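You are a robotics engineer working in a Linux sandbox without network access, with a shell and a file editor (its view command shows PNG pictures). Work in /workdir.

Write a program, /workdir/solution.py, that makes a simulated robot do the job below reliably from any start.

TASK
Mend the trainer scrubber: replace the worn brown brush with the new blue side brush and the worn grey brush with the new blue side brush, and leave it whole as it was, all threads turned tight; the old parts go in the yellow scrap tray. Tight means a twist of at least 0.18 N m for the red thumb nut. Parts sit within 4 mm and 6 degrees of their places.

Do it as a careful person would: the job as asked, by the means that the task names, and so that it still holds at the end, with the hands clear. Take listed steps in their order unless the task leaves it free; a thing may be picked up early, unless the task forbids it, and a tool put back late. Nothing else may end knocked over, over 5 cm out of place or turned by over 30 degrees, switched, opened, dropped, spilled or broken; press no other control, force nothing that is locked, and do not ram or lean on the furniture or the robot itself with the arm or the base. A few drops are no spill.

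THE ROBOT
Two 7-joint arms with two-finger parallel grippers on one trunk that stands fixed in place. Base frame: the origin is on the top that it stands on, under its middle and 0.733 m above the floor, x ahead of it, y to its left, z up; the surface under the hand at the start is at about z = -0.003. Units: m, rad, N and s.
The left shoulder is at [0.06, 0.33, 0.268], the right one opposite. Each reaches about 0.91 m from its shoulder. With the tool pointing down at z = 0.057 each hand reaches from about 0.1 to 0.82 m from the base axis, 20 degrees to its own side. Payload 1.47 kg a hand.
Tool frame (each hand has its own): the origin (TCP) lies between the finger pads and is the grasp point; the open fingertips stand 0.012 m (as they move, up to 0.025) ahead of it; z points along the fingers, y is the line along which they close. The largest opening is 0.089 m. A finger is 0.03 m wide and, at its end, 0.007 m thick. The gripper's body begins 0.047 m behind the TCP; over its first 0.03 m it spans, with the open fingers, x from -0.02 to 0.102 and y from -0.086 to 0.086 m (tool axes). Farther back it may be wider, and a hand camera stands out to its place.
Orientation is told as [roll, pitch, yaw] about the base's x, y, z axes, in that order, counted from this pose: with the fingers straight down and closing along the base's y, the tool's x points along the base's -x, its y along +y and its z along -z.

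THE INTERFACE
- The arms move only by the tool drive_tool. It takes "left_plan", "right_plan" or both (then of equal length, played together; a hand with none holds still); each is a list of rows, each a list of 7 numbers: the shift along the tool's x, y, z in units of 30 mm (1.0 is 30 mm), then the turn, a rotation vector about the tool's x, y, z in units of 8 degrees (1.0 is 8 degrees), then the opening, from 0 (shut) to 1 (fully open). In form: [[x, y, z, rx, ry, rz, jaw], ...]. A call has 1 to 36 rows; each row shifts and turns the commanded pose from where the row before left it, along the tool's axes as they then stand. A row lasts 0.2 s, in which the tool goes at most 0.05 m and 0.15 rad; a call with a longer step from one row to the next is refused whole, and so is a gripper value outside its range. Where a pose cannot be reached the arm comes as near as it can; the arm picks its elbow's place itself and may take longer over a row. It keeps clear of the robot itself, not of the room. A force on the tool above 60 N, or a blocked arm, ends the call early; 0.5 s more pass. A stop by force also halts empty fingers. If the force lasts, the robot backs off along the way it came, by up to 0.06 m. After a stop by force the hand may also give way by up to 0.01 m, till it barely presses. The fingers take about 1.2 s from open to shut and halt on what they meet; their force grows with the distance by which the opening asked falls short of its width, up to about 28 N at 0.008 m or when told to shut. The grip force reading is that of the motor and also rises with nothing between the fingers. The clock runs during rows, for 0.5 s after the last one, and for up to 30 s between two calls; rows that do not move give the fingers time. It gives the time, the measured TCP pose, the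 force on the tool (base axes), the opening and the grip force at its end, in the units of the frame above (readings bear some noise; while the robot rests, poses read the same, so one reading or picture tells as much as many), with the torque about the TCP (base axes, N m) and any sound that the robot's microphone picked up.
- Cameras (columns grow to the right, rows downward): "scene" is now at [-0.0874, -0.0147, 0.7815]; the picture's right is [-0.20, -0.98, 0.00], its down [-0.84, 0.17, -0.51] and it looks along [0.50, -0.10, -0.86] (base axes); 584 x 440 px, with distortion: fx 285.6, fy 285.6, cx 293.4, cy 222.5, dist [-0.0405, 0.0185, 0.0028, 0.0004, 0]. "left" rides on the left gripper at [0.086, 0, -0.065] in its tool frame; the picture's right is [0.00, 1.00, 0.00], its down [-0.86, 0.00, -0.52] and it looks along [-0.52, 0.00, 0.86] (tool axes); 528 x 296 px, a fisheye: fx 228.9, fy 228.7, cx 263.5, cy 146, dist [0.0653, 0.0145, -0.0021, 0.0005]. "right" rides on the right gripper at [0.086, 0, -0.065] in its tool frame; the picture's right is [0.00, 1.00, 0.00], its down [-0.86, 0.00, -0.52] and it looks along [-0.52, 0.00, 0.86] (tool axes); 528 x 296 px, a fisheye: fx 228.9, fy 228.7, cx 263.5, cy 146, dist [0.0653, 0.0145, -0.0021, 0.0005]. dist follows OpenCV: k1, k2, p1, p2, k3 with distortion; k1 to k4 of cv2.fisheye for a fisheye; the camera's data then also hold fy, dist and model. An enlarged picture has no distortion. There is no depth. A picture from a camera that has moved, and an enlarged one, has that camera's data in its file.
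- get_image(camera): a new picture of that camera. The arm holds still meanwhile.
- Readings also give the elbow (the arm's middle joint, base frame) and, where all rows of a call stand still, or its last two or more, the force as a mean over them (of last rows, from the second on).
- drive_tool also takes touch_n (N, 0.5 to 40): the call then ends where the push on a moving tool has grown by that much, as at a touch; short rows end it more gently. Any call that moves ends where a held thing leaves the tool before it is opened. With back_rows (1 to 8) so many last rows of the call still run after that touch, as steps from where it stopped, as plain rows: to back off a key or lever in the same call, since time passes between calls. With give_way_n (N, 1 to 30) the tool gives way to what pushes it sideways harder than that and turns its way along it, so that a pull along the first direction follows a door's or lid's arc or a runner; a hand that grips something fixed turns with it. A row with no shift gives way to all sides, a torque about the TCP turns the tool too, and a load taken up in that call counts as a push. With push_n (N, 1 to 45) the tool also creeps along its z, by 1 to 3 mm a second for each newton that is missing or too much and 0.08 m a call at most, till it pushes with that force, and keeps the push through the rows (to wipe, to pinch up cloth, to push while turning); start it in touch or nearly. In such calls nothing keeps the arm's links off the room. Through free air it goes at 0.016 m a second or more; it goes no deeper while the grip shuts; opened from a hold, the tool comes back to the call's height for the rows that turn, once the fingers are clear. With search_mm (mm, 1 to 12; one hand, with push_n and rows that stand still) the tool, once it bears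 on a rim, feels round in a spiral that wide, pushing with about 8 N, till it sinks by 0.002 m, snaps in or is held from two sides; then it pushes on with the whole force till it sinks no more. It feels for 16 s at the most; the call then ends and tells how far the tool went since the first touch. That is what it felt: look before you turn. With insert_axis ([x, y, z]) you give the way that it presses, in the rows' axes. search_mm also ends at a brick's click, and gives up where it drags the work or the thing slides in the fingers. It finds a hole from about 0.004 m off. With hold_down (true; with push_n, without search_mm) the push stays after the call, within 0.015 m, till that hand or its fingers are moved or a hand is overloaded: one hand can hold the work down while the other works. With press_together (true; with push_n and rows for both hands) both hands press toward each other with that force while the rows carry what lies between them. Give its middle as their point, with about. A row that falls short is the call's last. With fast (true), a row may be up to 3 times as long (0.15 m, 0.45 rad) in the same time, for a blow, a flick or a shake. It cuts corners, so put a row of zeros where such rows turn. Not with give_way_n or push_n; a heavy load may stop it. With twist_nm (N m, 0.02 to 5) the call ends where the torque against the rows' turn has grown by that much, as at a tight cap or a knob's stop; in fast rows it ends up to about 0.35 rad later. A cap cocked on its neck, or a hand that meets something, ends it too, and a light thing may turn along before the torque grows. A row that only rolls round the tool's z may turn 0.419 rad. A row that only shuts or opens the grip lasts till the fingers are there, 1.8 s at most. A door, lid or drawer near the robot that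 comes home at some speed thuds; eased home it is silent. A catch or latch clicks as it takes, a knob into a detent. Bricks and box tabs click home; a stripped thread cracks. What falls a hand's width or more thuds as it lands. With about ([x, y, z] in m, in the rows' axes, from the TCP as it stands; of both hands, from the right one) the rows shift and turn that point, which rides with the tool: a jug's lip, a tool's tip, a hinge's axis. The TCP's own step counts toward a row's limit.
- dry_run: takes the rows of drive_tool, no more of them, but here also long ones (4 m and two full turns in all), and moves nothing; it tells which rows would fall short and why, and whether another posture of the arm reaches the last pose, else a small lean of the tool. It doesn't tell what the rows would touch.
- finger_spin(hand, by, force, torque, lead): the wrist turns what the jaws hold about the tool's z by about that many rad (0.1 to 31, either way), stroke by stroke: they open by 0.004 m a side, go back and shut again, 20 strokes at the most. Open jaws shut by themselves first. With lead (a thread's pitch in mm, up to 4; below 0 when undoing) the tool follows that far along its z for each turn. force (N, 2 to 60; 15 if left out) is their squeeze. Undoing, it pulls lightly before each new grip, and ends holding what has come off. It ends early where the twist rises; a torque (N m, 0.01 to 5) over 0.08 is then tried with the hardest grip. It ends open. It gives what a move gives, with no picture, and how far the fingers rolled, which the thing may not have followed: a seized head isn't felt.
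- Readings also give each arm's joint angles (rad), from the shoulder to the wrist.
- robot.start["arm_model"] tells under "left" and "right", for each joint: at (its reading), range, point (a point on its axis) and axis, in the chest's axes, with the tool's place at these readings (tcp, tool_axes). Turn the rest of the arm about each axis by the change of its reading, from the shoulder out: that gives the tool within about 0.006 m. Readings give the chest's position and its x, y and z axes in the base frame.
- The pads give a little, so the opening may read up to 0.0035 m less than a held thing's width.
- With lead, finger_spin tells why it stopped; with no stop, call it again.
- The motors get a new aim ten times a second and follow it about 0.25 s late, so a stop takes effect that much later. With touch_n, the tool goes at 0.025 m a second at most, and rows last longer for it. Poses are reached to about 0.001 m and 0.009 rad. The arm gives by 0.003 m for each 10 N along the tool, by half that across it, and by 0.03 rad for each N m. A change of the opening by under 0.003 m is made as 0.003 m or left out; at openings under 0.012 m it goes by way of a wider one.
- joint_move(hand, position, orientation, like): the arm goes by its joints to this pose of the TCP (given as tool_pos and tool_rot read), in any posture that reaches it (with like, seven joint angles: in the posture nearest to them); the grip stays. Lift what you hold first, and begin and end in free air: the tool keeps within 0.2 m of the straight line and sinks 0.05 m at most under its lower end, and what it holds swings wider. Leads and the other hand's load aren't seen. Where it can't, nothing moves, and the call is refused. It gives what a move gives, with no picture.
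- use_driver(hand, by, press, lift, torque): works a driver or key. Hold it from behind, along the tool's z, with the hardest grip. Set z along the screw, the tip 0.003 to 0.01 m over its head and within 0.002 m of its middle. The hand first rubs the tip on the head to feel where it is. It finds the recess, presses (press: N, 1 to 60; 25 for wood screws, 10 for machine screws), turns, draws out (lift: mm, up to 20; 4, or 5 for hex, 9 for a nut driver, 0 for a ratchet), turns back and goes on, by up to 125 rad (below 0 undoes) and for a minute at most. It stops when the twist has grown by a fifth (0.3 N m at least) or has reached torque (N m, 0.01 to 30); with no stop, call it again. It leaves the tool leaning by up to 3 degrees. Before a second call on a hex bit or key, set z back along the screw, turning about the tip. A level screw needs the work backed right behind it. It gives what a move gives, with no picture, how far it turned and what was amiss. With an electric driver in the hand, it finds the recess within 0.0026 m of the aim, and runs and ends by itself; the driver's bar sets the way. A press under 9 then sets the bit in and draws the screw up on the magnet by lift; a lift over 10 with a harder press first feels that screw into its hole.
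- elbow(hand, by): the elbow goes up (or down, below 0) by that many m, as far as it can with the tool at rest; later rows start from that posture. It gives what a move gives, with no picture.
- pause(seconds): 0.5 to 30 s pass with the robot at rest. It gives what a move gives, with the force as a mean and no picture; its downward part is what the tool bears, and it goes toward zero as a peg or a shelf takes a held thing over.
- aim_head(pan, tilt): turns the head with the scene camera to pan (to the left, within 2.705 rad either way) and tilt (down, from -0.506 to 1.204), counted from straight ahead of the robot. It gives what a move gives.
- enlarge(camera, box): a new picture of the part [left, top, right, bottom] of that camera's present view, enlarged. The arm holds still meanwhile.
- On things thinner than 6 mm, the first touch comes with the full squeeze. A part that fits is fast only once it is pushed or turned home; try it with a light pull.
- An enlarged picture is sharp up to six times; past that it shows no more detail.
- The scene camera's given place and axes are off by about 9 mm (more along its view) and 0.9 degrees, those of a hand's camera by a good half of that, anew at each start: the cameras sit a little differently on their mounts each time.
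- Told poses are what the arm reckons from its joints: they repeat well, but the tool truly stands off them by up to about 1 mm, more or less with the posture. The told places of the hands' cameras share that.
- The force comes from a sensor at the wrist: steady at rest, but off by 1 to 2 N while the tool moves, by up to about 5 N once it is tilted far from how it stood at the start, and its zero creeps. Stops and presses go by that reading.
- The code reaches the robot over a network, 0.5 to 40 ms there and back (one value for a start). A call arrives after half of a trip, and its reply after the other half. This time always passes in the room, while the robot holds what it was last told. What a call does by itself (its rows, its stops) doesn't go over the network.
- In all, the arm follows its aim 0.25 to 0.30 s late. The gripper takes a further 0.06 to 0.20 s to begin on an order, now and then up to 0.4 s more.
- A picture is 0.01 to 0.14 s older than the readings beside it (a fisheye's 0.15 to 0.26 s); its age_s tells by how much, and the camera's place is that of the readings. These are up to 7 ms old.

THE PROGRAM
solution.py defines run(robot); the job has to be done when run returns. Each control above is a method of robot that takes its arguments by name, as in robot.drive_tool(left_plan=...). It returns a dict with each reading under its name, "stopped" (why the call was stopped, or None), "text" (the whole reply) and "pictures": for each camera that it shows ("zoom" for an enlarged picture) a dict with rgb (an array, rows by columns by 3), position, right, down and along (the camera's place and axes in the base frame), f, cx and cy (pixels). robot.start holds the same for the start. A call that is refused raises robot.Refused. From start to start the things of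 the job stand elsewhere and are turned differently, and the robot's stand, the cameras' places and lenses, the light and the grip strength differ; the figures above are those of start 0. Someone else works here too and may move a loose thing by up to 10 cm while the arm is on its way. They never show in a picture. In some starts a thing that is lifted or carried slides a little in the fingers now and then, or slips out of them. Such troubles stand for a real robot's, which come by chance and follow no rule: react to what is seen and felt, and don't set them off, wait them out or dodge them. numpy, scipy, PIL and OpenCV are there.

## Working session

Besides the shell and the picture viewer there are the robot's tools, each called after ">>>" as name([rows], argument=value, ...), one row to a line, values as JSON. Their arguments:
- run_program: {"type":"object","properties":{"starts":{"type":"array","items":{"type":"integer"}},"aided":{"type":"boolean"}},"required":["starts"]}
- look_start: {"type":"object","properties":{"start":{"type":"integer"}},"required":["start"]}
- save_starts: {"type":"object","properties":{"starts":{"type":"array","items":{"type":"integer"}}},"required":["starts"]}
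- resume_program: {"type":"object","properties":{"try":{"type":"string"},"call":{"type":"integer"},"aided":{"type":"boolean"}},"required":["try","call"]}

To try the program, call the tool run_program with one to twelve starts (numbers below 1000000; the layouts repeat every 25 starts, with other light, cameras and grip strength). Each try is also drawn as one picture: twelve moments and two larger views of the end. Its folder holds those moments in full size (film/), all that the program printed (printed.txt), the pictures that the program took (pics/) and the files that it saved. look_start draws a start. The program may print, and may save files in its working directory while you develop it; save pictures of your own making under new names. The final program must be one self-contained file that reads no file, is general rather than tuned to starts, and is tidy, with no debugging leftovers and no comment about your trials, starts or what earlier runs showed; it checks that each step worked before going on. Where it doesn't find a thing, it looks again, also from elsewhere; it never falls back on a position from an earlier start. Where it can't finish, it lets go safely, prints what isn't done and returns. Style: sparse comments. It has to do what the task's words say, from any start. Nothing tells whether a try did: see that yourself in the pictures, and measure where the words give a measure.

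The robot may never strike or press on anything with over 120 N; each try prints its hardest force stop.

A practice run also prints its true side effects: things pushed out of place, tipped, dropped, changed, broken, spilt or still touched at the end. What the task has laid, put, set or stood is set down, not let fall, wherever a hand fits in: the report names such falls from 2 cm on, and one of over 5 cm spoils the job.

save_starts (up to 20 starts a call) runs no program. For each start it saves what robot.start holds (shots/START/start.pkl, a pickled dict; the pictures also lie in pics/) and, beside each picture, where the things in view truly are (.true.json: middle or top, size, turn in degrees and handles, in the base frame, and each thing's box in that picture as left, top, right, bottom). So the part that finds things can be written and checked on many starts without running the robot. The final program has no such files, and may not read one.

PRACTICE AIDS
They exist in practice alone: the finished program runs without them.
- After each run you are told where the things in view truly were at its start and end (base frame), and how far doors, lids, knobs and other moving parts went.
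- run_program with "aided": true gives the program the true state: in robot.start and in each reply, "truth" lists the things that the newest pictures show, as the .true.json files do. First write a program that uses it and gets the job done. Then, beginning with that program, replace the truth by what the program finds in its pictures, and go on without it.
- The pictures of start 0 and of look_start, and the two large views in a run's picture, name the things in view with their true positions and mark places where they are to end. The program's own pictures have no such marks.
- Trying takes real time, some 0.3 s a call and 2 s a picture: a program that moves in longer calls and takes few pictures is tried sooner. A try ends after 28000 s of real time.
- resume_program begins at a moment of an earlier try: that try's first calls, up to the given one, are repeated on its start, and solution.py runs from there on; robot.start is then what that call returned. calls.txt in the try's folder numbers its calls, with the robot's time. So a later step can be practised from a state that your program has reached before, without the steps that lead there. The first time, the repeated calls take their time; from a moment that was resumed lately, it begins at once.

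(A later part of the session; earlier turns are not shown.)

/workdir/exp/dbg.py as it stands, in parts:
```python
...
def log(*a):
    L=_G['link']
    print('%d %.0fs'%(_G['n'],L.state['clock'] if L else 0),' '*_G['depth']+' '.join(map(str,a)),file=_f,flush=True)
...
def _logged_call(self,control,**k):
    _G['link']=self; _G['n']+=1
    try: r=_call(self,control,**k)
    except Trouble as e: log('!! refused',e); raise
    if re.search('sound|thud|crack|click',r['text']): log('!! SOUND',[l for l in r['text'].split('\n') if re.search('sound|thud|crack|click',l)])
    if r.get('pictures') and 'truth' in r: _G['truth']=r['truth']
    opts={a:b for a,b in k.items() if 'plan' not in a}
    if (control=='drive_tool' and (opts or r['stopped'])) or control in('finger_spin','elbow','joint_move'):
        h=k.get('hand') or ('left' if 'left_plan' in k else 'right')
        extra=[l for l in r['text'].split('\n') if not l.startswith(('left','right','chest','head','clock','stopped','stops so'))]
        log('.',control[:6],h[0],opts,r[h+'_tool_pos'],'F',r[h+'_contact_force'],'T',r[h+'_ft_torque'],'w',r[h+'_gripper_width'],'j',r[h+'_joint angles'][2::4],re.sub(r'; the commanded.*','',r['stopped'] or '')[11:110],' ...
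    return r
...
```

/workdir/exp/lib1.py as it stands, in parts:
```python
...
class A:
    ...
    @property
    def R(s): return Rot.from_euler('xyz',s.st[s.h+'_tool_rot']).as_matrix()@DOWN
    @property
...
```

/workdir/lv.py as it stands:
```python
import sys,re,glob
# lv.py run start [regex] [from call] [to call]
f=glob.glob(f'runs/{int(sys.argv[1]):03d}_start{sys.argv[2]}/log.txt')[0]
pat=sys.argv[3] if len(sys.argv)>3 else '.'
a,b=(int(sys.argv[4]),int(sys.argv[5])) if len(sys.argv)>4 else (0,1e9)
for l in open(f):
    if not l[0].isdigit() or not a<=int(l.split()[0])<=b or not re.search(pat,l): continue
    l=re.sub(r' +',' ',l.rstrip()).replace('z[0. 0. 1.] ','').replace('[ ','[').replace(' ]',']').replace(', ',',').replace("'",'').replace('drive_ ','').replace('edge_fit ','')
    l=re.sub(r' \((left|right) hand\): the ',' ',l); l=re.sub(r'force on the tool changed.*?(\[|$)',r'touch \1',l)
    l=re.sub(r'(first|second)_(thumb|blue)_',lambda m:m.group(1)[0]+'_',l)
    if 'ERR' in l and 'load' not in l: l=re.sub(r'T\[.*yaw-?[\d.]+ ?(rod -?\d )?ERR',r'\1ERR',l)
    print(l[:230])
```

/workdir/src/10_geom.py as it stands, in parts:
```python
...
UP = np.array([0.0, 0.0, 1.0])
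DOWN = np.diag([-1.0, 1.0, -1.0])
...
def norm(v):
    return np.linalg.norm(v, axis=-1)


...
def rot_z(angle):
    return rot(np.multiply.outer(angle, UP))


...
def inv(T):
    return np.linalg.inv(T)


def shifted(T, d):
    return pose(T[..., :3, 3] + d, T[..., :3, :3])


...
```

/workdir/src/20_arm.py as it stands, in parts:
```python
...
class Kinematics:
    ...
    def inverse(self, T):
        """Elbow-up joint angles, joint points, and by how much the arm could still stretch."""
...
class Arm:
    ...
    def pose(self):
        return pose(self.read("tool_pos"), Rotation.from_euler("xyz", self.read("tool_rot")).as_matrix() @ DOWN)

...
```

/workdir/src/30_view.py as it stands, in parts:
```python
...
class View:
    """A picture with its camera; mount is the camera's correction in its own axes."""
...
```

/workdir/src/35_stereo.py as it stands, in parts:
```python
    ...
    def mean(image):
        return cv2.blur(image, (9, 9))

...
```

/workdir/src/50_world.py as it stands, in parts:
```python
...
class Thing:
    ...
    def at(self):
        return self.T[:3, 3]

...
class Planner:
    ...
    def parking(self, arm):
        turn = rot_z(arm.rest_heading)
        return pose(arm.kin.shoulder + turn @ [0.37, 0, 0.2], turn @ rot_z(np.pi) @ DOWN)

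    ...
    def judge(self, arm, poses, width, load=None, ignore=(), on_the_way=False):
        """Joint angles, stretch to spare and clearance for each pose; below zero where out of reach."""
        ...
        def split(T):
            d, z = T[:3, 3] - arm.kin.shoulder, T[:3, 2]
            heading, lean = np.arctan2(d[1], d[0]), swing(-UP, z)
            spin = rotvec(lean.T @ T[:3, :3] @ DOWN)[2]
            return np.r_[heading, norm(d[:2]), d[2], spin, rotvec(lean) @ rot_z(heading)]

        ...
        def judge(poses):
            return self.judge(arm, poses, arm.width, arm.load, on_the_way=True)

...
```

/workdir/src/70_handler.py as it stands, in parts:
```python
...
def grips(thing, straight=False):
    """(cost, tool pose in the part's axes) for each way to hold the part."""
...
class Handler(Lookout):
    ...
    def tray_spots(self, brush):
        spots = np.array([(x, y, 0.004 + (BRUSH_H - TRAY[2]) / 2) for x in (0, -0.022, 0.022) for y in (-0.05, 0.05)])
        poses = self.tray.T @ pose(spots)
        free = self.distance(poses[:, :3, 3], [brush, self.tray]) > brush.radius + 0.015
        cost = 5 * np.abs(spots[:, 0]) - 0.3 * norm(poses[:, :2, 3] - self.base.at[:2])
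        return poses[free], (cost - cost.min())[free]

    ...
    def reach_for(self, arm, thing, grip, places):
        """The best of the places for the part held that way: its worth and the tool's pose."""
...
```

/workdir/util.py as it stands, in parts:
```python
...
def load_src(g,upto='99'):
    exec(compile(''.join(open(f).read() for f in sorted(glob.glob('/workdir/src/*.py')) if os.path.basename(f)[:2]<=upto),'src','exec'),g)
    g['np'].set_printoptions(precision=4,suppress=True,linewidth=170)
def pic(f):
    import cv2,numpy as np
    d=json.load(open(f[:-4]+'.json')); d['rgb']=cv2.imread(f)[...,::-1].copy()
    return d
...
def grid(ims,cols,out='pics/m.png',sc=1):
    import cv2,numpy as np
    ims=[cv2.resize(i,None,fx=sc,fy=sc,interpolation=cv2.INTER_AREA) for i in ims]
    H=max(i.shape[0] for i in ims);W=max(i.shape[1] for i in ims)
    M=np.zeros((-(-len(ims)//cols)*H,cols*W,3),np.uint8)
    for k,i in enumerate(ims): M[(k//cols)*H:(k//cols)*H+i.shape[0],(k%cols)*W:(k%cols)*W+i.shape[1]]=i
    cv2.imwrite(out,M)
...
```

>>> run_program(starts=[0,1,2,3,4,5,7,8], aided=true)

```text
start 0: the program ran to its end; ended at 1057 s after 683 calls; force stops 0; side effects: none; picture: runs/016_start0/film.png
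truly, at the start (base frame, m): trainer scrubber base middle [0.568, -0.037, 0.083], turned 175.0 degrees; silver tie bar middle [0.568, -0.037, 0.137], turned 175.0 degrees; blue side brush middle [0.799, -0.009, 0.059], turned -159.0 degrees; blue side brush middle [0.732, -0.089, 0.059], turned 157.0 degrees; red thumb nut middle [0.639, -0.044, 0.154], turned -49.0 degrees; red thumb nut middle [0.496, -0.03, 0.154], turned 137.0 degrees; worn brown brush middle [0.639, -0.044, 0.077], turned 175.0 degrees; worn grey brush middle [0.496, -0.03, 0.077], turned 175.0 degrees; scrap tray top [0.188, -0.005, 0.001], turned -157.0 degrees; scrubber leaflet middle [0.539, -0.317, 0.129], turned 170.0 degrees; yellow scrap tray middle [0.188, -0.005, 0.017], turned -157.0 degrees; scrubber work board middle [0.577, -0.048, 0.003], turned 175.0 degrees
truly, at the end (base frame, m): trainer scrubber base middle [0.567, -0.037, 0.083], turned 174.0 degrees; silver tie bar middle [0.567, -0.037, 0.137], turned 174.0 degrees; blue side brush middle [0.638, -0.044, 0.077], turned -116.0 degrees; blue side brush middle [0.495, -0.031, 0.077], turned 178.0 degrees; red thumb nut middle [0.639, -0.044, 0.153], turned -141.0 degrees; red thumb nut middle [0.495, -0.03, 0.153], turned 168.0 degrees; worn brown brush middle [0.17, 0.045, 0.051], turned -139.0 degrees; worn grey brush middle [0.208, -0.05, 0.051], turned -158.0 degrees; scrap tray top [0.188, -0.005, 0.001], turned -157.0 degrees; scrubber leaflet middle [0.539, -0.317, 0.129], turned 170.0 degrees
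The scrubber is mended.

start 1: the program ran to its end; ended at 350 s after 240 calls; force stops 6, the hardest at 96 N; side effects: scrubber was pushed out of place; scrap tray is still touched; picture: runs/016_start1/film.png
truly, at the start (base frame, m): trainer scrubber base middle [0.517, -0.011, 0.08], turned 180.0 degrees; silver tie bar middle [0.517, -0.011, 0.134], turned 180.0 degrees; blue side brush middle [0.796, 0.167, 0.02], turned -6.0 degrees; blue side brush middle [0.68, -0.046, 0.056], turned 118.0 degrees; red thumb nut middle [0.589, -0.011, 0.15], turned 5.0 degrees; red thumb nut middle [0.445, -0.011, 0.152], turned 131.0 degrees; worn brown brush middle [0.589, -0.011, 0.074], turned 180.0 degrees; worn grey brush middle [0.445, -0.011, 0.074], turned 180.0 degrees; scrap tray top [0.157, -0.019, -0.003], turned -177.0 degrees; scrubber leaflet middle [0.561, -0.281, 0.126], turned -178.0 degrees
truly, at the end (base frame, m): trainer scrubber base middle [0.408, -0.009, 0.08], turned 148.0 degrees; silver tie bar middle [0.408, -0.008, 0.134], turned 149.0 degrees; blue side brush middle [0.796, 0.167, 0.02], turned -6.0 degrees; blue side brush middle [0.603, -0.127, 0.056], turned 118.0 degrees; red thumb nut middle [0.24, -0.095, 0.014], turned -88.0 degrees; red thumb nut middle [0.347, 0.029, 0.157], turned 51.0 degrees; worn brown brush middle [0.469, -0.047, 0.074], turned 148.0 degrees; worn grey brush middle [0.347, 0.029, 0.074], turned 143.0 degrees; scrap tray top [0.12, -0.034, -0.003], turned -180.0 degrees; scrubber work board middle [0.45, -0.103, -0.001], turned -180.0 degrees; yellow scrap tray middle [0.12, -0.034, 0.013], turned -180.0 degrees; scrubber leaflet middle [0.556, -0.314, 0.126], turned -180.0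 degrees
Stopped, as the left arm was stopped on its way: stopped in row 3 (left hand): the force on the tool passed its limit at 96 N (the readings are from after the stop); the commanded pose is now the measured one. Not done: undo the second thumb nut; take off the tie bar; put the worn brown brush in the tray; fit the first blue brush; put the worn grey brush in the tray; fit the second blue brush; put the tie bar back; screw the first thumb nut on tight; screw the second thumb nut on tight.

start 2: the program ran to its end; ended at 521 s after 368 calls; force stops 0; side effects: none; picture: runs/016_start2/film.png
truly, at the start (base frame, m): trainer scrubber base middle [0.474, -0.005, 0.078], turned -3.0 degrees; silver tie bar middle [0.474, -0.005, 0.132], turned -3.0 degrees; blue side brush middle [0.225, -0.047, 0.054], turned 11.0 degrees; blue side brush middle [0.315, -0.133, 0.044], turned 80.0 degrees; red thumb nut middle [0.402, -0.001, 0.148], turned -3.0 degrees; red thumb nut middle [0.546, -0.009, 0.149], turned -74.0 degrees; worn brown brush middle [0.402, -0.001, 0.072], turned -3.0 degrees; worn grey brush middle [0.546, -0.009, 0.072], turned -3.0 degrees; scrap tray top [0.825, -0.042, -0.004], turned -5.0 degrees; scrubber leaflet middle [0.582, 0.273, 0.124], turned -3.0 degrees
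truly, at the end (base frame, m): trainer scrubber base middle [0.474, -0.005, 0.078], turned -3.0 degrees; silver tie bar middle [0.504, -0.169, -0.001], turned -3.0 degrees; blue side brush middle [0.224, -0.047, 0.054], turned 11.0 degrees; blue side brush middle [0.314, -0.133, 0.044], turned 80.0 degrees; red thumb nut middle [0.278, 0.066, 0.012], turned -55.0 degrees; red thumb nut middle [0.285, 0.185, 0.0], turned 119.0 degrees; worn brown brush middle [0.41, 0.169, 0.017], turned 87.0 degrees; worn grey brush middle [0.546, -0.009, 0.072], turned -3.0 degrees; scrap tray top [0.825, -0.042, -0.004], turned -5.0 degrees; scrubber leaflet middle [0.583, 0.274, 0.124], turned -3.0 degrees
Stopped, as the worn brown brush is not in the fingers as it should be. Not done: put the worn brown brush in the tray; fit the first blue brush; put the worn grey brush in the tray; fit the second blue brush; put the tie bar back; screw the first thumb nut on tight; screw the second thumb nut on tight.

start 3: the program ran to its end; ended at 1078 s after 697 calls; force stops 0; side effects: none; picture: runs/016_start3/film.png
truly, at the start (base frame, m): trainer scrubber base middle [0.509, -0.07, 0.078], turned 173.0 degrees; silver tie bar middle [0.509, -0.07, 0.132], turned 173.0 degrees; blue side brush middle [0.708, -0.049, 0.054], turned 173.0 degrees; blue side brush middle [0.722, 0.042, 0.042], turned -32.0 degrees; red thumb nut middle [0.58, -0.079, 0.148], turned 14.0 degrees; red thumb nut middle [0.438, -0.062, 0.148], turned 173.0 degrees; worn brown brush middle [0.58, -0.079, 0.072], turned 173.0 degrees; worn grey brush middle [0.438, -0.062, 0.072], turned 173.0 degrees; scrap tray top [0.148, -0.077, -0.005], turned 161.0 degrees; scrubber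 leaflet middle [0.491, -0.343, 0.124], turned 170.0 degrees; scrubber work board middle [0.518, -0.081, -0.003], turned 173.0 degrees
truly, at the end (base frame, m): trainer scrubber base middle [0.509, -0.071, 0.078], turned 173.0 degrees; silver tie bar middle [0.509, -0.07, 0.132], turned 173.0 degrees; blue side brush middle [0.581, -0.079, 0.072], turned 163.0 degrees; blue side brush middle [0.437, -0.061, 0.072], turned -173.0 degrees; red thumb nut middle [0.58, -0.08, 0.148], turned 50.0 degrees; red thumb nut middle [0.438, -0.062, 0.148], turned 89.0 degrees; worn brown brush middle [0.167, -0.036, 0.046], turned 162.0 degrees; worn grey brush middle [0.137, -0.122, 0.046], turned -93.0 degrees; scrap tray top [0.148, -0.077, -0.005], turned 161.0 degrees; scrubber leaflet middle [0.491, -0.343, 0.124], turned 170.0 degrees
The scrubber is mended.

start 4: the program ran to its end; ended at 1756 s after 1439 calls; force stops 0; side effects: none; picture: runs/016_start4/film.png
truly, at the start (base frame, m): trainer scrubber base middle [0.499, 0.07, 0.085], turned 7.0 degrees; silver tie bar middle [0.499, 0.07, 0.139], turned 7.0 degrees; blue side brush middle [0.287, -0.056, 0.061], turned 89.0 degrees; blue side brush middle [0.346, -0.123, 0.025], turned 179.0 degrees; red thumb nut middle [0.428, 0.062, 0.156], turned -8.0 degrees; red thumb nut middle [0.571, 0.078, 0.155], turned -166.0 degrees; worn brown brush middle [0.428, 0.062, 0.079], turned 7.0 degrees; worn grey brush middle [0.571, 0.078, 0.079], turned 7.0 degrees; scrap tray top [0.877, 0.156, 0.002], turned 4.0 degrees; scrubber leaflet middle [0.392, 0.33, 0.131], turned 13.0 degrees; scrubber work board middle [0.488, 0.079, 0.004], turned 7.0 degrees
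truly, at the end (base frame, m): trainer scrubber base middle [0.499, 0.07, 0.085], turned 7.0 degrees; silver tie bar middle [0.538, -0.086, 0.006], turned 6.0 degrees; blue side brush middle [0.287, -0.056, 0.061], turned 89.0 degrees; blue side brush middle [0.346, -0.123, 0.025], turned 179.0 degrees; red thumb nut middle [0.299, 0.068, 0.019], turned 59.0 degrees; red thumb nut middle [0.181, 0.032, 0.007], turned 70.0 degrees; worn brown brush middle [0.153, -0.073, 0.049], turned 127.0 degrees; worn grey brush middle [0.571, 0.078, 0.079], turned 7.0 degrees; scrap tray top [0.877, 0.156, 0.002], turned 4.0 degrees; scrubber leaflet middle [0.392, 0.33, 0.131], turned 13.0 degrees
Stopped, as the worn brown brush could not be picked up. Not done: put the worn brown brush in the tray; fit the first blue brush; put the worn grey brush in the tray; fit the second blue brush; put the tie bar back; screw the first thumb nut on tight; screw the second thumb nut on tight.

start 5: the program ran to its end; ended at 382 s after 256 calls; force stops 0; side effects: sc bar is still touched; picture: runs/016_start5/film.png
truly, at the start (base frame, m): trainer scrubber base middle [0.281, -0.183, 0.084], turned -40.0 degrees; silver tie bar middle [0.281, -0.183, 0.138], turned -40.0 degrees; blue side brush middle [-0.019, -0.18, 0.024], turned -34.0 degrees; blue side brush middle [0.411, -0.259, 0.06], turned 160.0 degrees; red thumb nut middle [0.226, -0.137, 0.156], turned -84.0 degrees; red thumb nut middle [0.337, -0.229, 0.154], turned -40.0 degrees; worn brown brush middle [0.226, -0.137, 0.078], turned -40.0 degrees; worn grey brush middle [0.337, -0.229, 0.078], turned -40.0 degrees; scrap tray top [0.559, -0.402, 0.001], turned -34.0 degrees; scrubber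 leaflet middle [0.533, -0.031, 0.13], turned -39.0 degrees; scrubber work board middle [0.28, -0.169, 0.003], turned -40.0 degrees
truly, at the end (base frame, m): trainer scrubber base middle [0.281, -0.183, 0.084], turned -40.0 degrees; silver tie bar middle [0.43, -0.329, 0.449], turned 0.0 degrees; blue side brush middle [-0.019, -0.18, 0.024], turned -34.0 degrees; blue side brush middle [0.411, -0.259, 0.06], turned 160.0 degrees; red thumb nut middle [0.239, 0.112, 0.006], turned 139.0 degrees; red thumb nut middle [0.238, -0.015, 0.018], turned -42.0 degrees; worn brown brush middle [0.226, -0.137, 0.078], turned -40.0 degrees; worn grey brush middle [0.337, -0.229, 0.078], turned -40.0 degrees; scrap tray top [0.559, -0.402, 0.001], turned -34.0 degrees
Stopped, as no clear way for the right arm. Not done: take off the tie bar; put the worn brown brush in the tray; fit the first blue brush; put the worn grey brush in the tray; fit the second blue brush; put the tie bar back; screw the first thumb nut on tight; screw the second thumb nut on tight.

start 7: the program ran to its end; ended at 851 s after 543 calls; force stops 0; side effects: none; picture: runs/016_start7/film.png
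truly, at the start (base frame, m): trainer scrubber base middle [0.407, 0.036, 0.077], turned 3.0 degrees; silver tie bar middle [0.407, 0.036, 0.131], turned 3.0 degrees; blue side brush middle [0.173, -0.076, 0.053], turned 63.0 degrees; blue side brush middle [0.199, 0.095, 0.053], turned 38.0 degrees; red thumb nut middle [0.335, 0.033, 0.147], turned 3.0 degrees; red thumb nut middle [0.479, 0.039, 0.147], turned 3.0 degrees; worn brown brush middle [0.335, 0.033, 0.071], turned 3.0 degrees; worn grey brush middle [0.479, 0.039, 0.071], turned 3.0 degrees; scrap tray top [0.788, 0.048, -0.006], turned 26.0 degrees; scrubber leaflet middle [0.407, 0.313, 0.123], turned 1.0 degrees
truly, at the end (base frame, m): trainer scrubber base middle [0.407, 0.036, 0.077], turned 2.0 degrees; silver tie bar middle [0.417, -0.124, -0.002], turned 3.0 degrees; blue side brush middle [0.335, 0.034, 0.071], turned 96.0 degrees; blue side brush middle [0.199, 0.095, 0.053], turned 38.0 degrees; red thumb nut middle [0.607, 0.047, 0.011], turned -81.0 degrees; red thumb nut middle [0.596, -0.115, -0.001], turned -86.0 degrees; worn brown brush middle [0.766, 0.091, 0.045], turned 12.0 degrees; worn grey brush middle [0.359, -0.227, 0.041], turned -133.0 degrees; scrap tray top [0.788, 0.048, -0.006], turned 26.0 degrees; scrubber leaflet middle [0.407, 0.313, 0.123], turned 1.0 degrees
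Stopped, as the scrap tray is not where it was. Not done: put the worn grey brush in the tray; fit the second blue brush; put the tie bar back; screw the first thumb nut on tight; screw the second thumb nut on tight.

start 8: the program ran to its end; ended at 1005 s after 617 calls; force stops 0; side effects: none; picture: runs/016_start8/film.png
truly, at the start (base frame, m): trainer scrubber base middle [0.303, -0.191, 0.082], turned -40.0 degrees; silver tie bar middle [0.303, -0.191, 0.136], turned -40.0 degrees; blue side brush middle [0.075, -0.09, 0.058], turned -124.0 degrees; blue side brush middle [0.158, -0.127, 0.058], turned 165.0 degrees; red thumb nut middle [0.247, -0.145, 0.153], turned -68.0 degrees; red thumb nut middle [0.358, -0.237, 0.152], turned -40.0 degrees; worn brown brush middle [0.247, -0.145, 0.076], turned -40.0 degrees; worn grey brush middle [0.358, -0.237, 0.076], turned -40.0 degrees; scrap tray top [0.627, -0.419, -0.001], turned -61.0 degrees; scrubber leaflet middle [0.545, -0.01, 0.128], turned -37.0 degrees; scrubber work board middle [0.301, -0.177, 0.001], turned -40.0 degrees
truly, at the end (base frame, m): trainer scrubber base middle [0.302, -0.191, 0.082], turned -40.0 degrees; silver tie bar middle [0.303, -0.191, 0.136], turned 140.0 degrees; blue side brush middle [0.358, -0.238, 0.076], turned -84.0 degrees; blue side brush middle [0.247, -0.145, 0.076], turned 157.0 degrees; red thumb nut middle [0.247, -0.145, 0.152], turned -32.0 degrees; red thumb nut middle [0.358, -0.237, 0.152], turned -129.0 degrees; worn brown brush middle [0.673, -0.394, 0.05], turned -76.0 degrees; worn grey brush middle [0.584, -0.442, 0.05], turned -76.0 degrees; scrap tray top [0.627, -0.419, -0.001], turned -61.0 degrees
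The scrubber is mended.
```

```bash
cd /workdir && python lv.py 16 1 '!!|limit|> (travel|set_|recover|reach_round|unscrew)|joint|elbow' 140 200 | cut -c1-210 | head -30
```

```text
159 229s > set_aside left
159 229s > travel left T[0.3179 -0.0117 0.0642] z[-0.013 0.022 -1.] yaw-60.2
160 236s > set_down left T[0.3168 -0.0098 0.0132] yaw119.8
173 247s > unscrew s_nut
173 247s > reach_round s_nut -2.15
173 247s > travel left T[0.4448 -0.0102 0.2192] z[0. 0. -1.] yaw15.3
```

View /workdir/runs/016_start1/film.png

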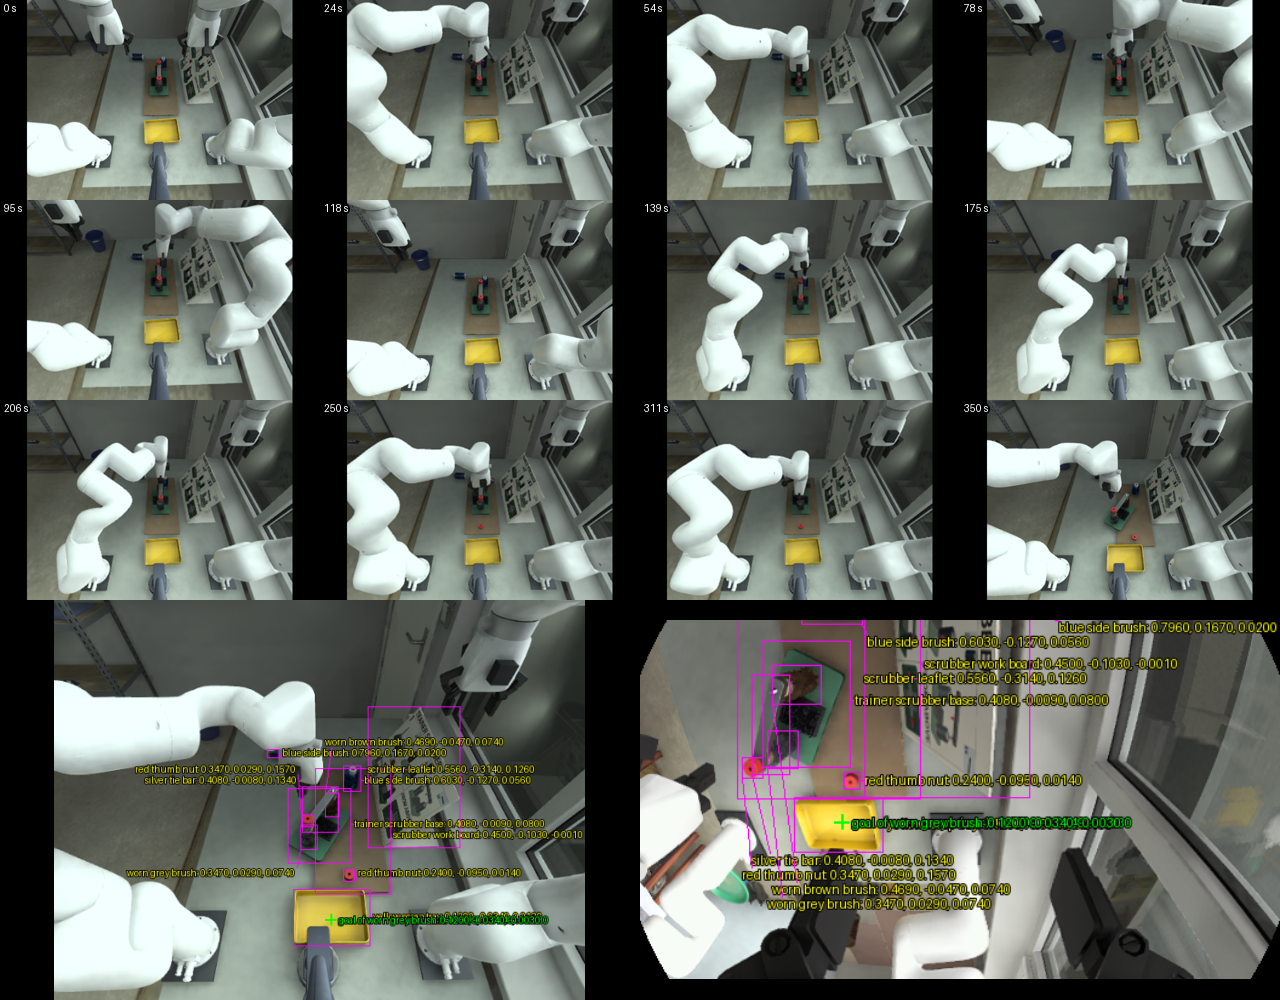

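```bash
cd /workdir && python lv.py 16 1 '.' 211 232 | cut -c1-200 | grep -v edges | head -28
```

```text
212 310s . l {twist_nm: 0.4} [0.4455,-0.0098,0.1768] F [-1.7,2.4,0.3] T [-0.02,-0.16,-0.01] w 0.032 j [-0.874,1.96]
214 312s > lift left
215 313s . l {touch_n: 10} [0.4455,-0.0099,0.1769] F [-0.5,1.1,0.3] T [0.05,0.01,0.0] w 0.032 j [-0.869,1.962] row 2 touch 
215 313s > measure_load left
217 314s < measure_load = True T[-0.0011 -0.0001 0.0198] z[-0.027 0. -1.] yaw-180.0ERR nut [0.1 -0. 0.1] yaw 92.8 tilt 0/1.4
218 315s . l {touch_n: 10} [0.4454,-0.0098,0.1769] F [0.2,-0.2,0.3] T [0.03,-0.02,0.01] w 0.032 j [-0.866,1.963] row 3 touch 
218 315s > measure_load left
220 316s < measure_load = True T[-0.0011 -0.0001 0.0198] z[-0.035 0. -0.999] yaw-180.0ERR nut [0.1 0.1 0.1] yaw 92.8 tilt 0/1.9
221 318s . l {touch_n: 10} [0.4454,-0.0098,0.1769] F [0.0,-0.2,0.4] T [0.03,-0.04,0.01] w 0.032 j [-0.862,1.965] row 3 touch 
221 318s > measure_load left
223 319s < measure_load = True T[-0.0013 -0. 0.0199] z[-0.033 0. -0.999] yaw-180.0ERR nut [0.2 -0.1 -0.] yaw 92.8 tilt 0/1.8
224 320s . l {touch_n: 10} [0.4454,-0.0098,0.1769] F [0.1,0.0,0.6] T [0.0,-0.04,0.01] w 0.032 j [-0.859,1.967] row 3 touch 
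224 320s > measure_load left
226 321s < measure_load = True T[-0.0013 -0.0001 0.0199] z[-0.035 0. -0.999] yaw-180.0ERR nut [0.1 -0.1 0.] yaw 92.8 tilt 0/1.9
226 321s !! lift the second thumb nut is caught on something
226 321s !! unscrew the second thumb nut is caught on something
226 321s > recover
228 324s . l {touch_n: 10} [0.4454,-0.0098,0.1769] F [-0.1,0.4,0.7] T [0.01,-0.05,0.01] w 0.032 j [-0.855,1.969] row 3 touch 
228 324s > set_aside left
228 324s > travel left T[0.3382 -0.0909 0.063] z[-0.03 0.017 -0.999] yaw-30.2
229 329s . l {} [0.3549,-0.0881,0.1655] F [0.2,0.6,0.3] T [0.02,0.04,0.05] w 0.0308 j [-0.518,0.363] row 17 force on the tool passed its limit at 82 N (the readings are from after the
229 329s !! travel the left arm was stopped on its way: stopped in row 17 force on the tool passed its limit at 82 N (the readings are from after the stop); the commanded pose is now the measured one
229 329s !! set_aside the left arm was stopped on its way: stopped in row 17 force on the tool passed its limit at 82 N (the readings are from after the stop); the commanded pose is now the measured o
229 329s !! recover the left arm was stopped on its way: stopped in row 17 force on the tool passed its limit at 82 N (the readings are from after the stop); the commanded pose is now the measured one
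229 329s > recover
230 331s > set_aside left
230 331s > travel left T[0.3382 -0.0909 0.063] z[-0.03 0.017 -0.999] yaw-30.2
231 333s . l {} [0.3545,-0.0872,0.1655] F [-1.4,3.5,2.1] T [-0.01,-0.02,0.02] w 0.0308 j [-0.499,0.37] row 3 force on the tool passed its limit at 95 N (the readings are from after the
```

```bash
cd /workdir && python lv.py 16 2 '!!' | cut -c1-150 | head -8; python lv.py 16 2 '.' 268 312 | cut -c1-190 | grep -v edges | head -40
```

```text
274 404s !! put_in_tray the scrap tray is not where it was
274 404s !! scrap the scrap tray is not where it was
276 412s !! SOUND [heard: thud]
276 412s !! travel a part slipped out of the right hand
276 412s !! set_aside a part slipped out of the right hand
276 412s !! recover a part slipped out of the right hand
309 444s !! pick_up the worn brown brush is not in the fingers as it should be
309 444s !! fetch the worn brown brush is not in the fingers as it should be
268 388s . r {touch_n: 4} [0.402,-0.0018,0.1052] F [-0.6,0.1,-0.3] T [0.01,-0.05,0.0] w 0.078 j [0.124,-1.716]
269 390s > lift right
270 397s . r {touch_n: 10} [0.4016,-0.0027,0.25] F [-0.1,-0.1,-1.2] T [0.06,0.02,0.04] w 0.05 j [0.106,-1.304]
270 397s > measure_load right
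270 397s < measure_load = False T[-0.016 0. 0.0277] z[0.5 0. -0.866] yaw180.0ERR worn [-0.3 -0.5 146.] yaw -90.0 tilt 0/0.4
270 397s < pick_up = True
270 397s < fetch = right
270 397s > put_in_tray right
270 397s > travel right T[0.8201 -0.0917 0.1383] z[0.493 0.086 -0.866] yaw9.9
274 404s < measure_tray View = False
274 404s !! put_in_tray the scrap tray is not where it was
274 404s !! scrap the scrap tray is not where it was
274 404s > recover
275 406s > set_aside right
275 406s > travel right T[0.1362 0.0521 0.1043] z[-0.335 0.371 -0.866] yaw132.0
276 412s !! SOUND [heard: thud]
276 412s . r {} [0.4235,0.117,0.2124] F [-0.4,0.4,-0.4] T [-0.04,-0.03,0.01] w 0.0 j [0.3,-0.742] row 24 held thing left the tool [heard: thud]
276 412s !! travel a part slipped out of the right hand
276 412s !! set_aside a part slipped out of the right hand
276 412s !! recover a part slipped out of the right hand
276 412s > recover
278 415s > inspect right
278 415s > travel right T[0.4727 -0.0255 0.2378] z[0. 0. -1.] yaw87.1
283 418s < inspect = View ERR base [-0.3 -0.6 0.3] yaw -0.1 tilt 0/0.0
283 418s > search scrap_tray
283 418s > look_at [0.8246 -0.0419 0.0318] 0.22
283 418s > travel right T[0.7083 -0.0857 0.2134] z[0.528 0.199 -0.825] yaw20.6 0.005
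284 421s < look_at = right
284 421s > measure right scrap_tray
286 422s < measure_tray View = True
286 422s < measure = True rod 0 ERR tray [-0.5 0. -0.2] yaw 0.0 tilt 0/0.0
286 422s > search worn_brown_brush
286 422s > look_at [0.4018 -0.0017 0.0318] 0.22
286 422s > travel right T[0.4018 -0.0017 0.2518] z[0. 0. -1.] yaw43.8 0.005
287 425s < look_at = right
287 425s > measure right worn_brown_brush
292 426s < measure = False rod 0 ERR worn [-144.2 7.3 0.6] yaw 0.0 tilt 0/0.0
292 426s > look_at [0.4229 0.1148 0.0318] 0.22
292 426s > travel right T[0.4229 0.1148 0.2518] z[0. 0. -1.] yaw50.8 0.005
293 429s < look_at = right
```

```bash
cd /workdir && python lv.py 16 4 '!!|plan|> (set_|put_|fetch|scrap)|tray' 60 400 | cut -c1-170 | head -24; echo; python lv.py 16 5 '!!|travel|plan' 225 256 | cut -c1-170 | head -12; echo; python lv.py 16 7 '!!|tray' 260 420 | cut -c1-150 | head -20
```

```text
87 119s > search scrap_tray (View,View,View,View)
88 124s > measure left scrap_tray
90 125s < measure_tray View = True
90 125s < measure = True rod 0 ERR tray [1.1 1.4 0.3] yaw 0.4 tilt 0/0.0
152 221s > set_aside right
154 227s > set_down right T[0.2981 0.067 0.0188] z[-0. -0. 1.] yaw-113.5
223 331s > set_aside left
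225 340s > set_down left T[0.1812 0.0335 0.0068] z[-0. -0. 1.] yaw96.5
238 351s > fetch tie_bar free_spots
238 351s > plan tie_bar (arr(16,4,4),arr(16,)) False
238 351s < plan = (left,T[0. 0. 0.0194] z[0. 0. -1.] yaw180.0,T[0.4991 0.0696 0.1582] z[0. 0. -1.] yaw6.5)
243 358s > plan tie_bar (arr(16,4,4),arr(16,)) False
243 358s < plan = (left,T[0. 0. 0.0194] z[0. 0. -1.] yaw180.0,T[0.4993 0.071 0.1582] z[0. 0. -1.] yaw6.6)
255 374s > set_aside left
256 378s > set_down left T[0.5375 -0.0856 0.0058] yaw-173.4
268 390s > scrap worn_brown_brush
268 390s > fetch worn_brown_brush tray_spots
268 390s > plan worn_brown_brush (arr(6,4,4),[0.0044 0. 0.121 0.1163 0.1078 0.1036]) False
268 390s > plan worn_brown_brush (arr(16,4,4),arr(16,))
268 390s < plan = (left,T[0. 0. 0.037] z[0. 0. -1.] yaw180.0,T[0.4277 0.0628 0.1158] z[0. 0. -1.] yaw-38.4)
279 412s > set_aside left
280 417s > set_down left T[0.1554 -0.0895 0.0488] z[0. -0. 1.] yaw111.6
292 429s > plan worn_brown_brush (arr(6,4,4),[0.0044 0. 0.121 0.1163 0.1078 0.1036]) False
292 429s > plan worn_brown_brush (arr(16,4,4),arr(16,))

230 338s > plan tie_bar (arr(16,4,4),arr(16,)) False
230 338s < plan = (right,T[0. 0. 0.0194] z[0. 0. -1.] yaw180.0,T[0.2811 -0.1829 0.1573] z[0. 0. -1.] yaw-39.8)
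230 338s > travel right T[0.2683 -0.1983 0.2434] z[0. 0. -1.] yaw50.2
236 342s > plan tie_bar (arr(16,4,4),arr(16,)) False
236 342s < plan = (right,T[0. 0. 0.0194] z[0. 0. -1.] yaw180.0,T[0.2815 -0.1835 0.1573] z[0. 0. -1.] yaw-39.6)
236 342s > travel right T[0.2815 -0.1835 0.2473] z[0. 0. -1.] yaw-39.6
248 359s > travel right T[0.2882 0.2013 0.055] z[-0.01 0.008 -1.] yaw140.3
248 359s !! travel no clear way for the right arm
248 359s !! set_aside no clear way for the right arm
248 359s !! take_off_bar no clear way for the right arm
250 364s > travel right T[0.2882 0.2013 0.055] z[-0.01 0.008 -1.] yaw140.3
250 364s !! travel no clear way for the right arm

260 381s > fetch worn_brown_brush tray_spots
278 408s > put_in_tray left
283 416s < measure_tray View = True
338 501s > fetch worn_grey_brush tray_spots
355 530s > put_in_tray right
359 536s < measure_tray View = False
359 536s !! put_in_tray the scrap tray is not where it was
359 536s !! scrap the scrap tray is not where it was
374 559s > search scrap_tray
376 566s > measure left scrap_tray
378 567s < measure_tray View = True
378 567s < measure = True rod 0 ERR tray [1.5 -2.3 0.6] yaw 0.3 tilt 0/0.0
378 567s > fetch worn_grey_brush tray_spots
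390 586s > put_in_tray right
394 594s < measure_tray View = False
394 594s !! put_in_tray the scrap tray is not where it was
394 594s !! scrap the scrap tray is not where it was
410 618s > search scrap_tray
412 626s > measure left scrap_tray
414 627s < measure_tray View = True
```

```bash
cd /workdir && cat > pc.py <<'EOF'
import sys,glob,re
from util import *
# picture file of a call: pc(run,start,call)
def pc(run,start,call):
    d=glob.glob(f'/workdir/runs/{int(run):03d}_start{start}')[0]
    calls=[int(l.split()[0]) for l in open(d+'/calls.txt') if l.split()[-1] in('get_image','enlarge')]
    fs=[f for f in sorted(glob.glob(d+'/pics/*.png')) if not f.split('/')[-1].startswith('000_')]
    fs.sort(key=lambda f:int(f.split('/')[-1].split('_')[0]))
    calls=calls[len(calls)-len(fs):]
    return fs[max(i for i,c in enumerate(calls) if c<=int(call))]
if __name__=='__main__':
    import cv2
    cols,sc=int(sys.argv[1]),float(sys.argv[2])
    fs=[pc(*a.split(':')) for a in sys.argv[3:]]
    print([f.split('/')[-1] for f in fs])
    ims=[cv2.imread(f) for f in fs]
    grid([cv2.resize(i,None,fx=min(528/i.shape[1],400/i.shape[0]),fy=min(528/i.shape[1],400/i.shape[0]),interpolation=cv2.INTER_AREA) for i in ims],cols,sc=sc)
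EOF
python pc.py 2 1.1 16:2:274 16:7:359 16:2:295 16:7:283; python lv.py 16 2 '.' 293 309 | cut -c1-150
```

```text
['312_right.png', '401_right.png', '334_zoom.png', '321_left.png']
293 429s < look_at = right
293 429s > measure right worn_brown_brush
295 430s < hub_edges = (T[0.4252 0.1166 0.0727] z[-0. 0. 1.] yaw-3.0,0.06011)
297 430s < hub_edges = (T[0.3513 0.1785 0.0614] z[0.003 -0.001 1.] yaw0.0,0.2487)
298 430s < hub_edges = (T[0.3444 0.1789 0.05] z[-0.002 0.001 1.] yaw0.0,0.2326)
298 430s < measure = False rod 0 ERR worn [12.9 -54.2 55.6] yaw -90.0 tilt 90/0.0
298 430s > look_at [0.224 0.0078 0.0318] 0.17
298 430s > travel right T[0.224 0.0078 0.2018] z[0. 0. -1.] yaw64.1 0.005
299 433s < look_at = right
299 433s > measure right worn_brown_brush
301 434s < hub_edges = (T[0.2269 -0.0028 0.0198] z[0.001 -0. 1.] yaw-3.1,0.07222)
303 434s < hub_edges = (T[0.2242 -0.047 0.0548] z[-0. -0.001 1.] yaw-0.0,0.6866)
303 434s < measure = True rod 0 ERR worn [-185.8 -216. 37.8] yaw -87.0 tilt 90/0.1
303 434s > scrap worn_brown_brush
303 434s > fetch worn_brown_brush tray_spots
303 434s > plan worn_brown_brush (arr(6,4,4),[0. 0.0005 0.1165 0.117 0.1035 0.1039]) False
303 434s < plan = (right,T[0. 0. 0.032] z[0.5 0. -0.866] yaw180.0,T[0.2241 -0.047 0.0868] z[-0.433 -0.249 -0.866] yaw30.0)
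303 434s > pick_up worn_brown_brush right T[0. 0. 0.032] z[0.5 0. -0.866] yaw180.0 T[0.2241 -0.047 0.0868] z[-0.433 -0.249 -0.866] yaw30.0
303 434s > travel right T[0.2588 -0.0271 0.1561] z[-0.433 -0.249 -0.866] yaw30.0
304 437s > measure right worn_brown_brush
306 438s < hub_edges = (T[0.2245 -0.0469 0.0548] z[0.001 0.001 1.] yaw-0.0,0.6906)
306 438s < measure = True rod 0 ERR worn [-185.5 -215.9 37.8] yaw -87.0 tilt 90/0.1
308 442s . r {touch_n: 4} [0.2243,-0.0466,0.0866] F [-0.3,0.0,-0.1] T [0.02,-0.02,-0.02] w 0.078 j [0.232,0.291]
309 444s !! pick_up the worn brown brush is not in the fingers as it should be
309 444s !! fetch the worn brown brush is not in the fingers as it should be
309 444s !! scrap the worn brown brush is not in the fingers as it should be
309 444s > recover
```

View /workdir/pics/m.png

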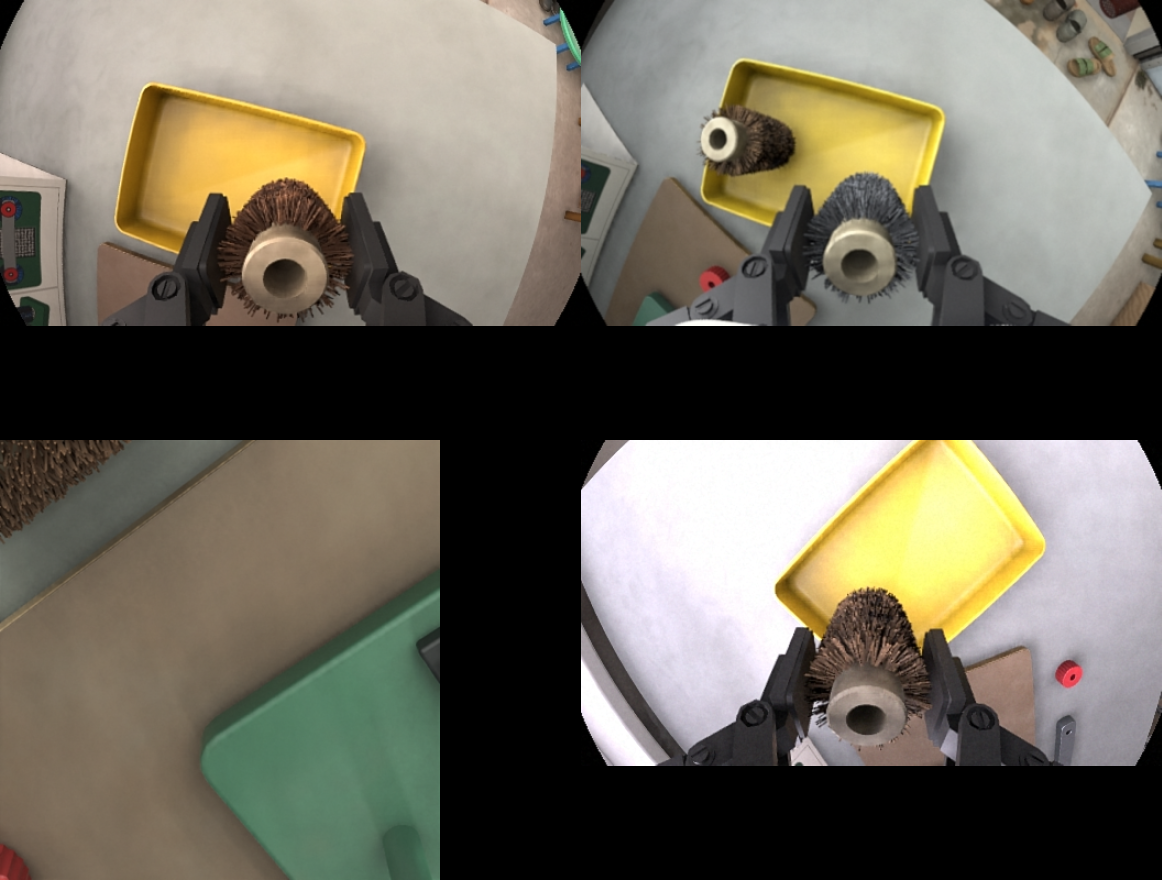

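```bash
cd /workdir && cat > t_tex.py <<'EOF'
from util import *; from pc import pc
load_src(globals())
def tex(view):
    grey=np.log(cv2.GaussianBlur(view.rgb.mean(2).astype(np.float32),(0,0),0.5)+20)
    fine=np.abs(grey-cv2.medianBlur(grey,5))
    return cv2.medianBlur(np.uint8(np.minimum(cv2.blur(fine,(3,3))*1000,255)),7)
ims=[]
for a in sys.argv[1:]:
    f=pc(*a.split(':')); v=View(pic(f)); t=tex(v)
    ims+=[v.rgb[...,::-1],cv2.applyColorMap(np.uint8(np.minimum(t*3.0,255)),cv2.COLORMAP_JET)]
    print(f,np.median(t),np.percentile(t,99))
grid(ims,4,sc=0.62)
EOF
python lv.py 16 4 '< measure = .*worn' 270 330 | cut -c1-100;python lv.py 16 7 '> measure .*worn' 360 400| cut -c1-100; python t_tex.py 16:2:296 16:7:378 16:0:13 16:5:13 16:3:19 16:8:19
```

```text
366 551s > measure right worn_grey_brush
382 576s > measure right worn_grey_brush
/workdir/runs/016_start2/pics/335_right.png 4.0 97.0
/workdir/runs/016_start7/pics/421_left.png 5.0 92.0
/workdir/runs/016_start0/pics/014_right.png 3.0 53.0
/workdir/runs/016_start5/pics/015_right.png 7.0 119.0
/workdir/runs/016_start3/pics/022_left.png 4.0 89.0
/workdir/runs/016_start8/pics/023_left.png 3.0 60.0
```

View /workdir/pics/m.png

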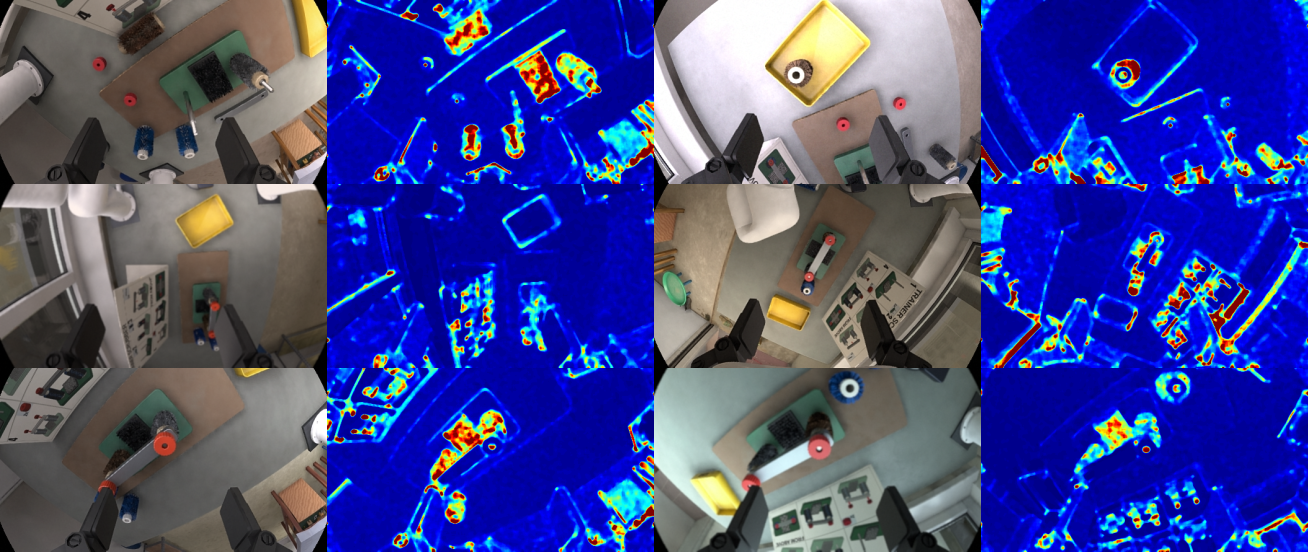

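```bash
cd /workdir && cat > wl.py <<'EOF'
from util import *
def world(g,run,start):
    import numpy as np
    w=pickle.load(open(glob.glob(f'/workdir/runs/{run:03d}_start{start}/world.pkl')[0],'rb'))
    class R: 
        start=w['start']; Refused=KeyError
    m=g['Mender'](g['Link'](R))
    for t,(T,rod) in zip(m.things,w['things']): t.T,t.rod=T,rod
    m.board.T,m.table=w['board'],w['table']
    m.clutter=None if w['clutter'] is None else g['cKDTree'](w['clutter'])
    for a,h,M in zip(m.arms,w['rest'],w['mounts']): a.rest_heading=h; a.camera.mount=M; put(g,a,m.parking(a))
    m.scene.mount=w['mounts'][2]
    for d in w['over']:
        v=g['View'].__new__(g['View']); v.hidden=np.zeros(d['rgb'].shape[:2],np.uint8); v.__dict__.update(d); m.overviews.append(v)
    return m
def put(g,a,T,width=None):
    s=a.link.state; s[a.name+'_tool_pos']=T[:3,3]; s[a.name+'_tool_rot']=g['Rotation'].from_matrix(T[:3,:3]@g['DOWN']).as_euler('xyz')
    s[a.name+'_joint angles']=a.kin.inverse(T[None])[0][0]; a.aim=T
    if width is not None: s[a.name+'_gripper_width']=width
EOF
cat > /tmp/t.py <<'EOF'
from wl import *
load_src(globals())
m=world(globals(),16,4); b=m.worn[0]
sp=m.tray_spots(b)
for arm in m.arms:
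  print([round(m.reach_for(arm,b,g,sp)[0],2) for c,g in grips(b)],[round(m.reach_for(arm,b,g,(b.T[None],0))[0],2) for c,g in grips(b)])
d=m.clutter.data; n=d[norm(d[:,:2]-m.tray.at[:2])<0.2]; print(len(n),n[::max(1,len(n)//8)])
c=m.clutter; m.clutter=None
for arm in m.arms: print([round(m.reach_for(arm,b,g,sp)[0],2) for c,g in grips(b)])
arm=m.arms[0]
for c,g in grips(b)[5::2]:
  P=(sp[0][:,None]@pose(R=rot_z(np.linspace(0,6.28,24)))@g).reshape(-1,4,4)
  print([arm.kin.inverse(X)[2].max() for X in (P,P@pose(-UP*0.08),shifted(P,UP*0.06))])
m=world(globals(),16,5); arm=m.arms[1]
print([a.rest_heading for a in m.arms])
g=grips(m.bar)[0][1]; arm.load=m.bar,inv(g); put(globals(),arm,shifted(pose([0.2815,-0.1835,0.1573],rot_z(np.radians(-39.6+180))@DOWN),UP*0.045),0.026)
goal=pose([0.2882,0.2013,0.055],rot_z(np.radians(140.3+180))@DOWN)
print(m.judge(arm,np.array([arm.aim,goal]+[shifted(goal,UP*h) for h in(.05,.1,.15,.2)]),0.026,arm.load,on_the_way=True))
EOF
python /tmp/t.py
```

```text
[np.float64(-inf), np.float64(-inf), np.float64(-inf), np.float64(-inf), np.float64(-inf), np.float64(-inf), np.float64(-inf), np.float64(-inf), np.float64(-inf), np.float64(-inf), np.float64(-inf)] [np.float64(1.0), np.float64(1.0), np.float64(1.0), np.float64(0.99), np.float64(1.0), np.float64(0.99), np.float64(0.99), np.float64(0.91), np.float64(0.98), np.float64(0.72), np.float64(0.94)]
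[np.float64(-inf), np.float64(-inf), np.float64(-inf), np.float64(-inf), np.float64(-inf), np.float64(-inf), np.float64(-inf), np.float64(-inf), np.float64(-inf), np.float64(-inf), np.float64(-inf)] [np.float64(1.0), np.float64(1.0), np.float64(1.0), np.float64(0.99), np.float64(0.97), np.float64(0.99), np.float64(0.97), np.float64(0.98), np.float64(0.96), np.float64(0.84), np.float64(0.96)]
0 []
[np.float64(-inf), np.float64(-inf), np.float64(-inf), np.float64(0.88), np.float64(0.64), np.float64(0.99), np.float64(0.87), np.float64(0.99), np.float64(0.84), np.float64(0.98), np.float64(0.73)]
[np.float64(-inf), np.float64(-inf), np.float64(-inf), np.float64(-inf), np.float64(-inf), np.float64(-inf), np.float64(-inf), np.float64(-inf), np.float64(-inf), np.float64(-inf), np.float64(-inf)]
[np.float64(0.06017724375084055), np.float64(0.11137322700550001), np.float64(0.06202720298975317)]
[np.float64(0.057627429241759676), np.float64(0.10443198727783376), np.float64(0.07299568286526192)]
[np.float64(0.0784159070564514), np.float64(0.15490651730407928), np.float64(0.08430899618221244)]
[np.float64(-0.49999999999999994), np.float64(0.0)]
(array([[ 0.5843, -0.7203,  0.    ,  2.7253,  0.0001,  1.1367,  1.2758],
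       [ 1.1649,  0.5733,  0.    ,  1.7713,  0.    ,  0.7971, -1.2834],
       [ 1.1649,  0.4915,  0.    ,  1.7425,  0.    ,  0.9076, -1.2834],
       [ 1.1649,  0.4268,  0.    ,  1.6888, -0.    ,  1.026 , -1.2834],
       [ 1.1649,  0.3814,  0.    ,  1.6088, -0.    ,  1.1515, -1.2834],
       [ 1.1649,  0.3575,  0.    ,  1.4996, -0.    ,  1.2846, -1.2834]]), array([0.3868, 0.1456, 0.1398, 0.1292, 0.1142, 0.095 ]), array([ 0.0065,  0.0242,  0.0264,  0.0146,  0.0009, -0.0046]))
```

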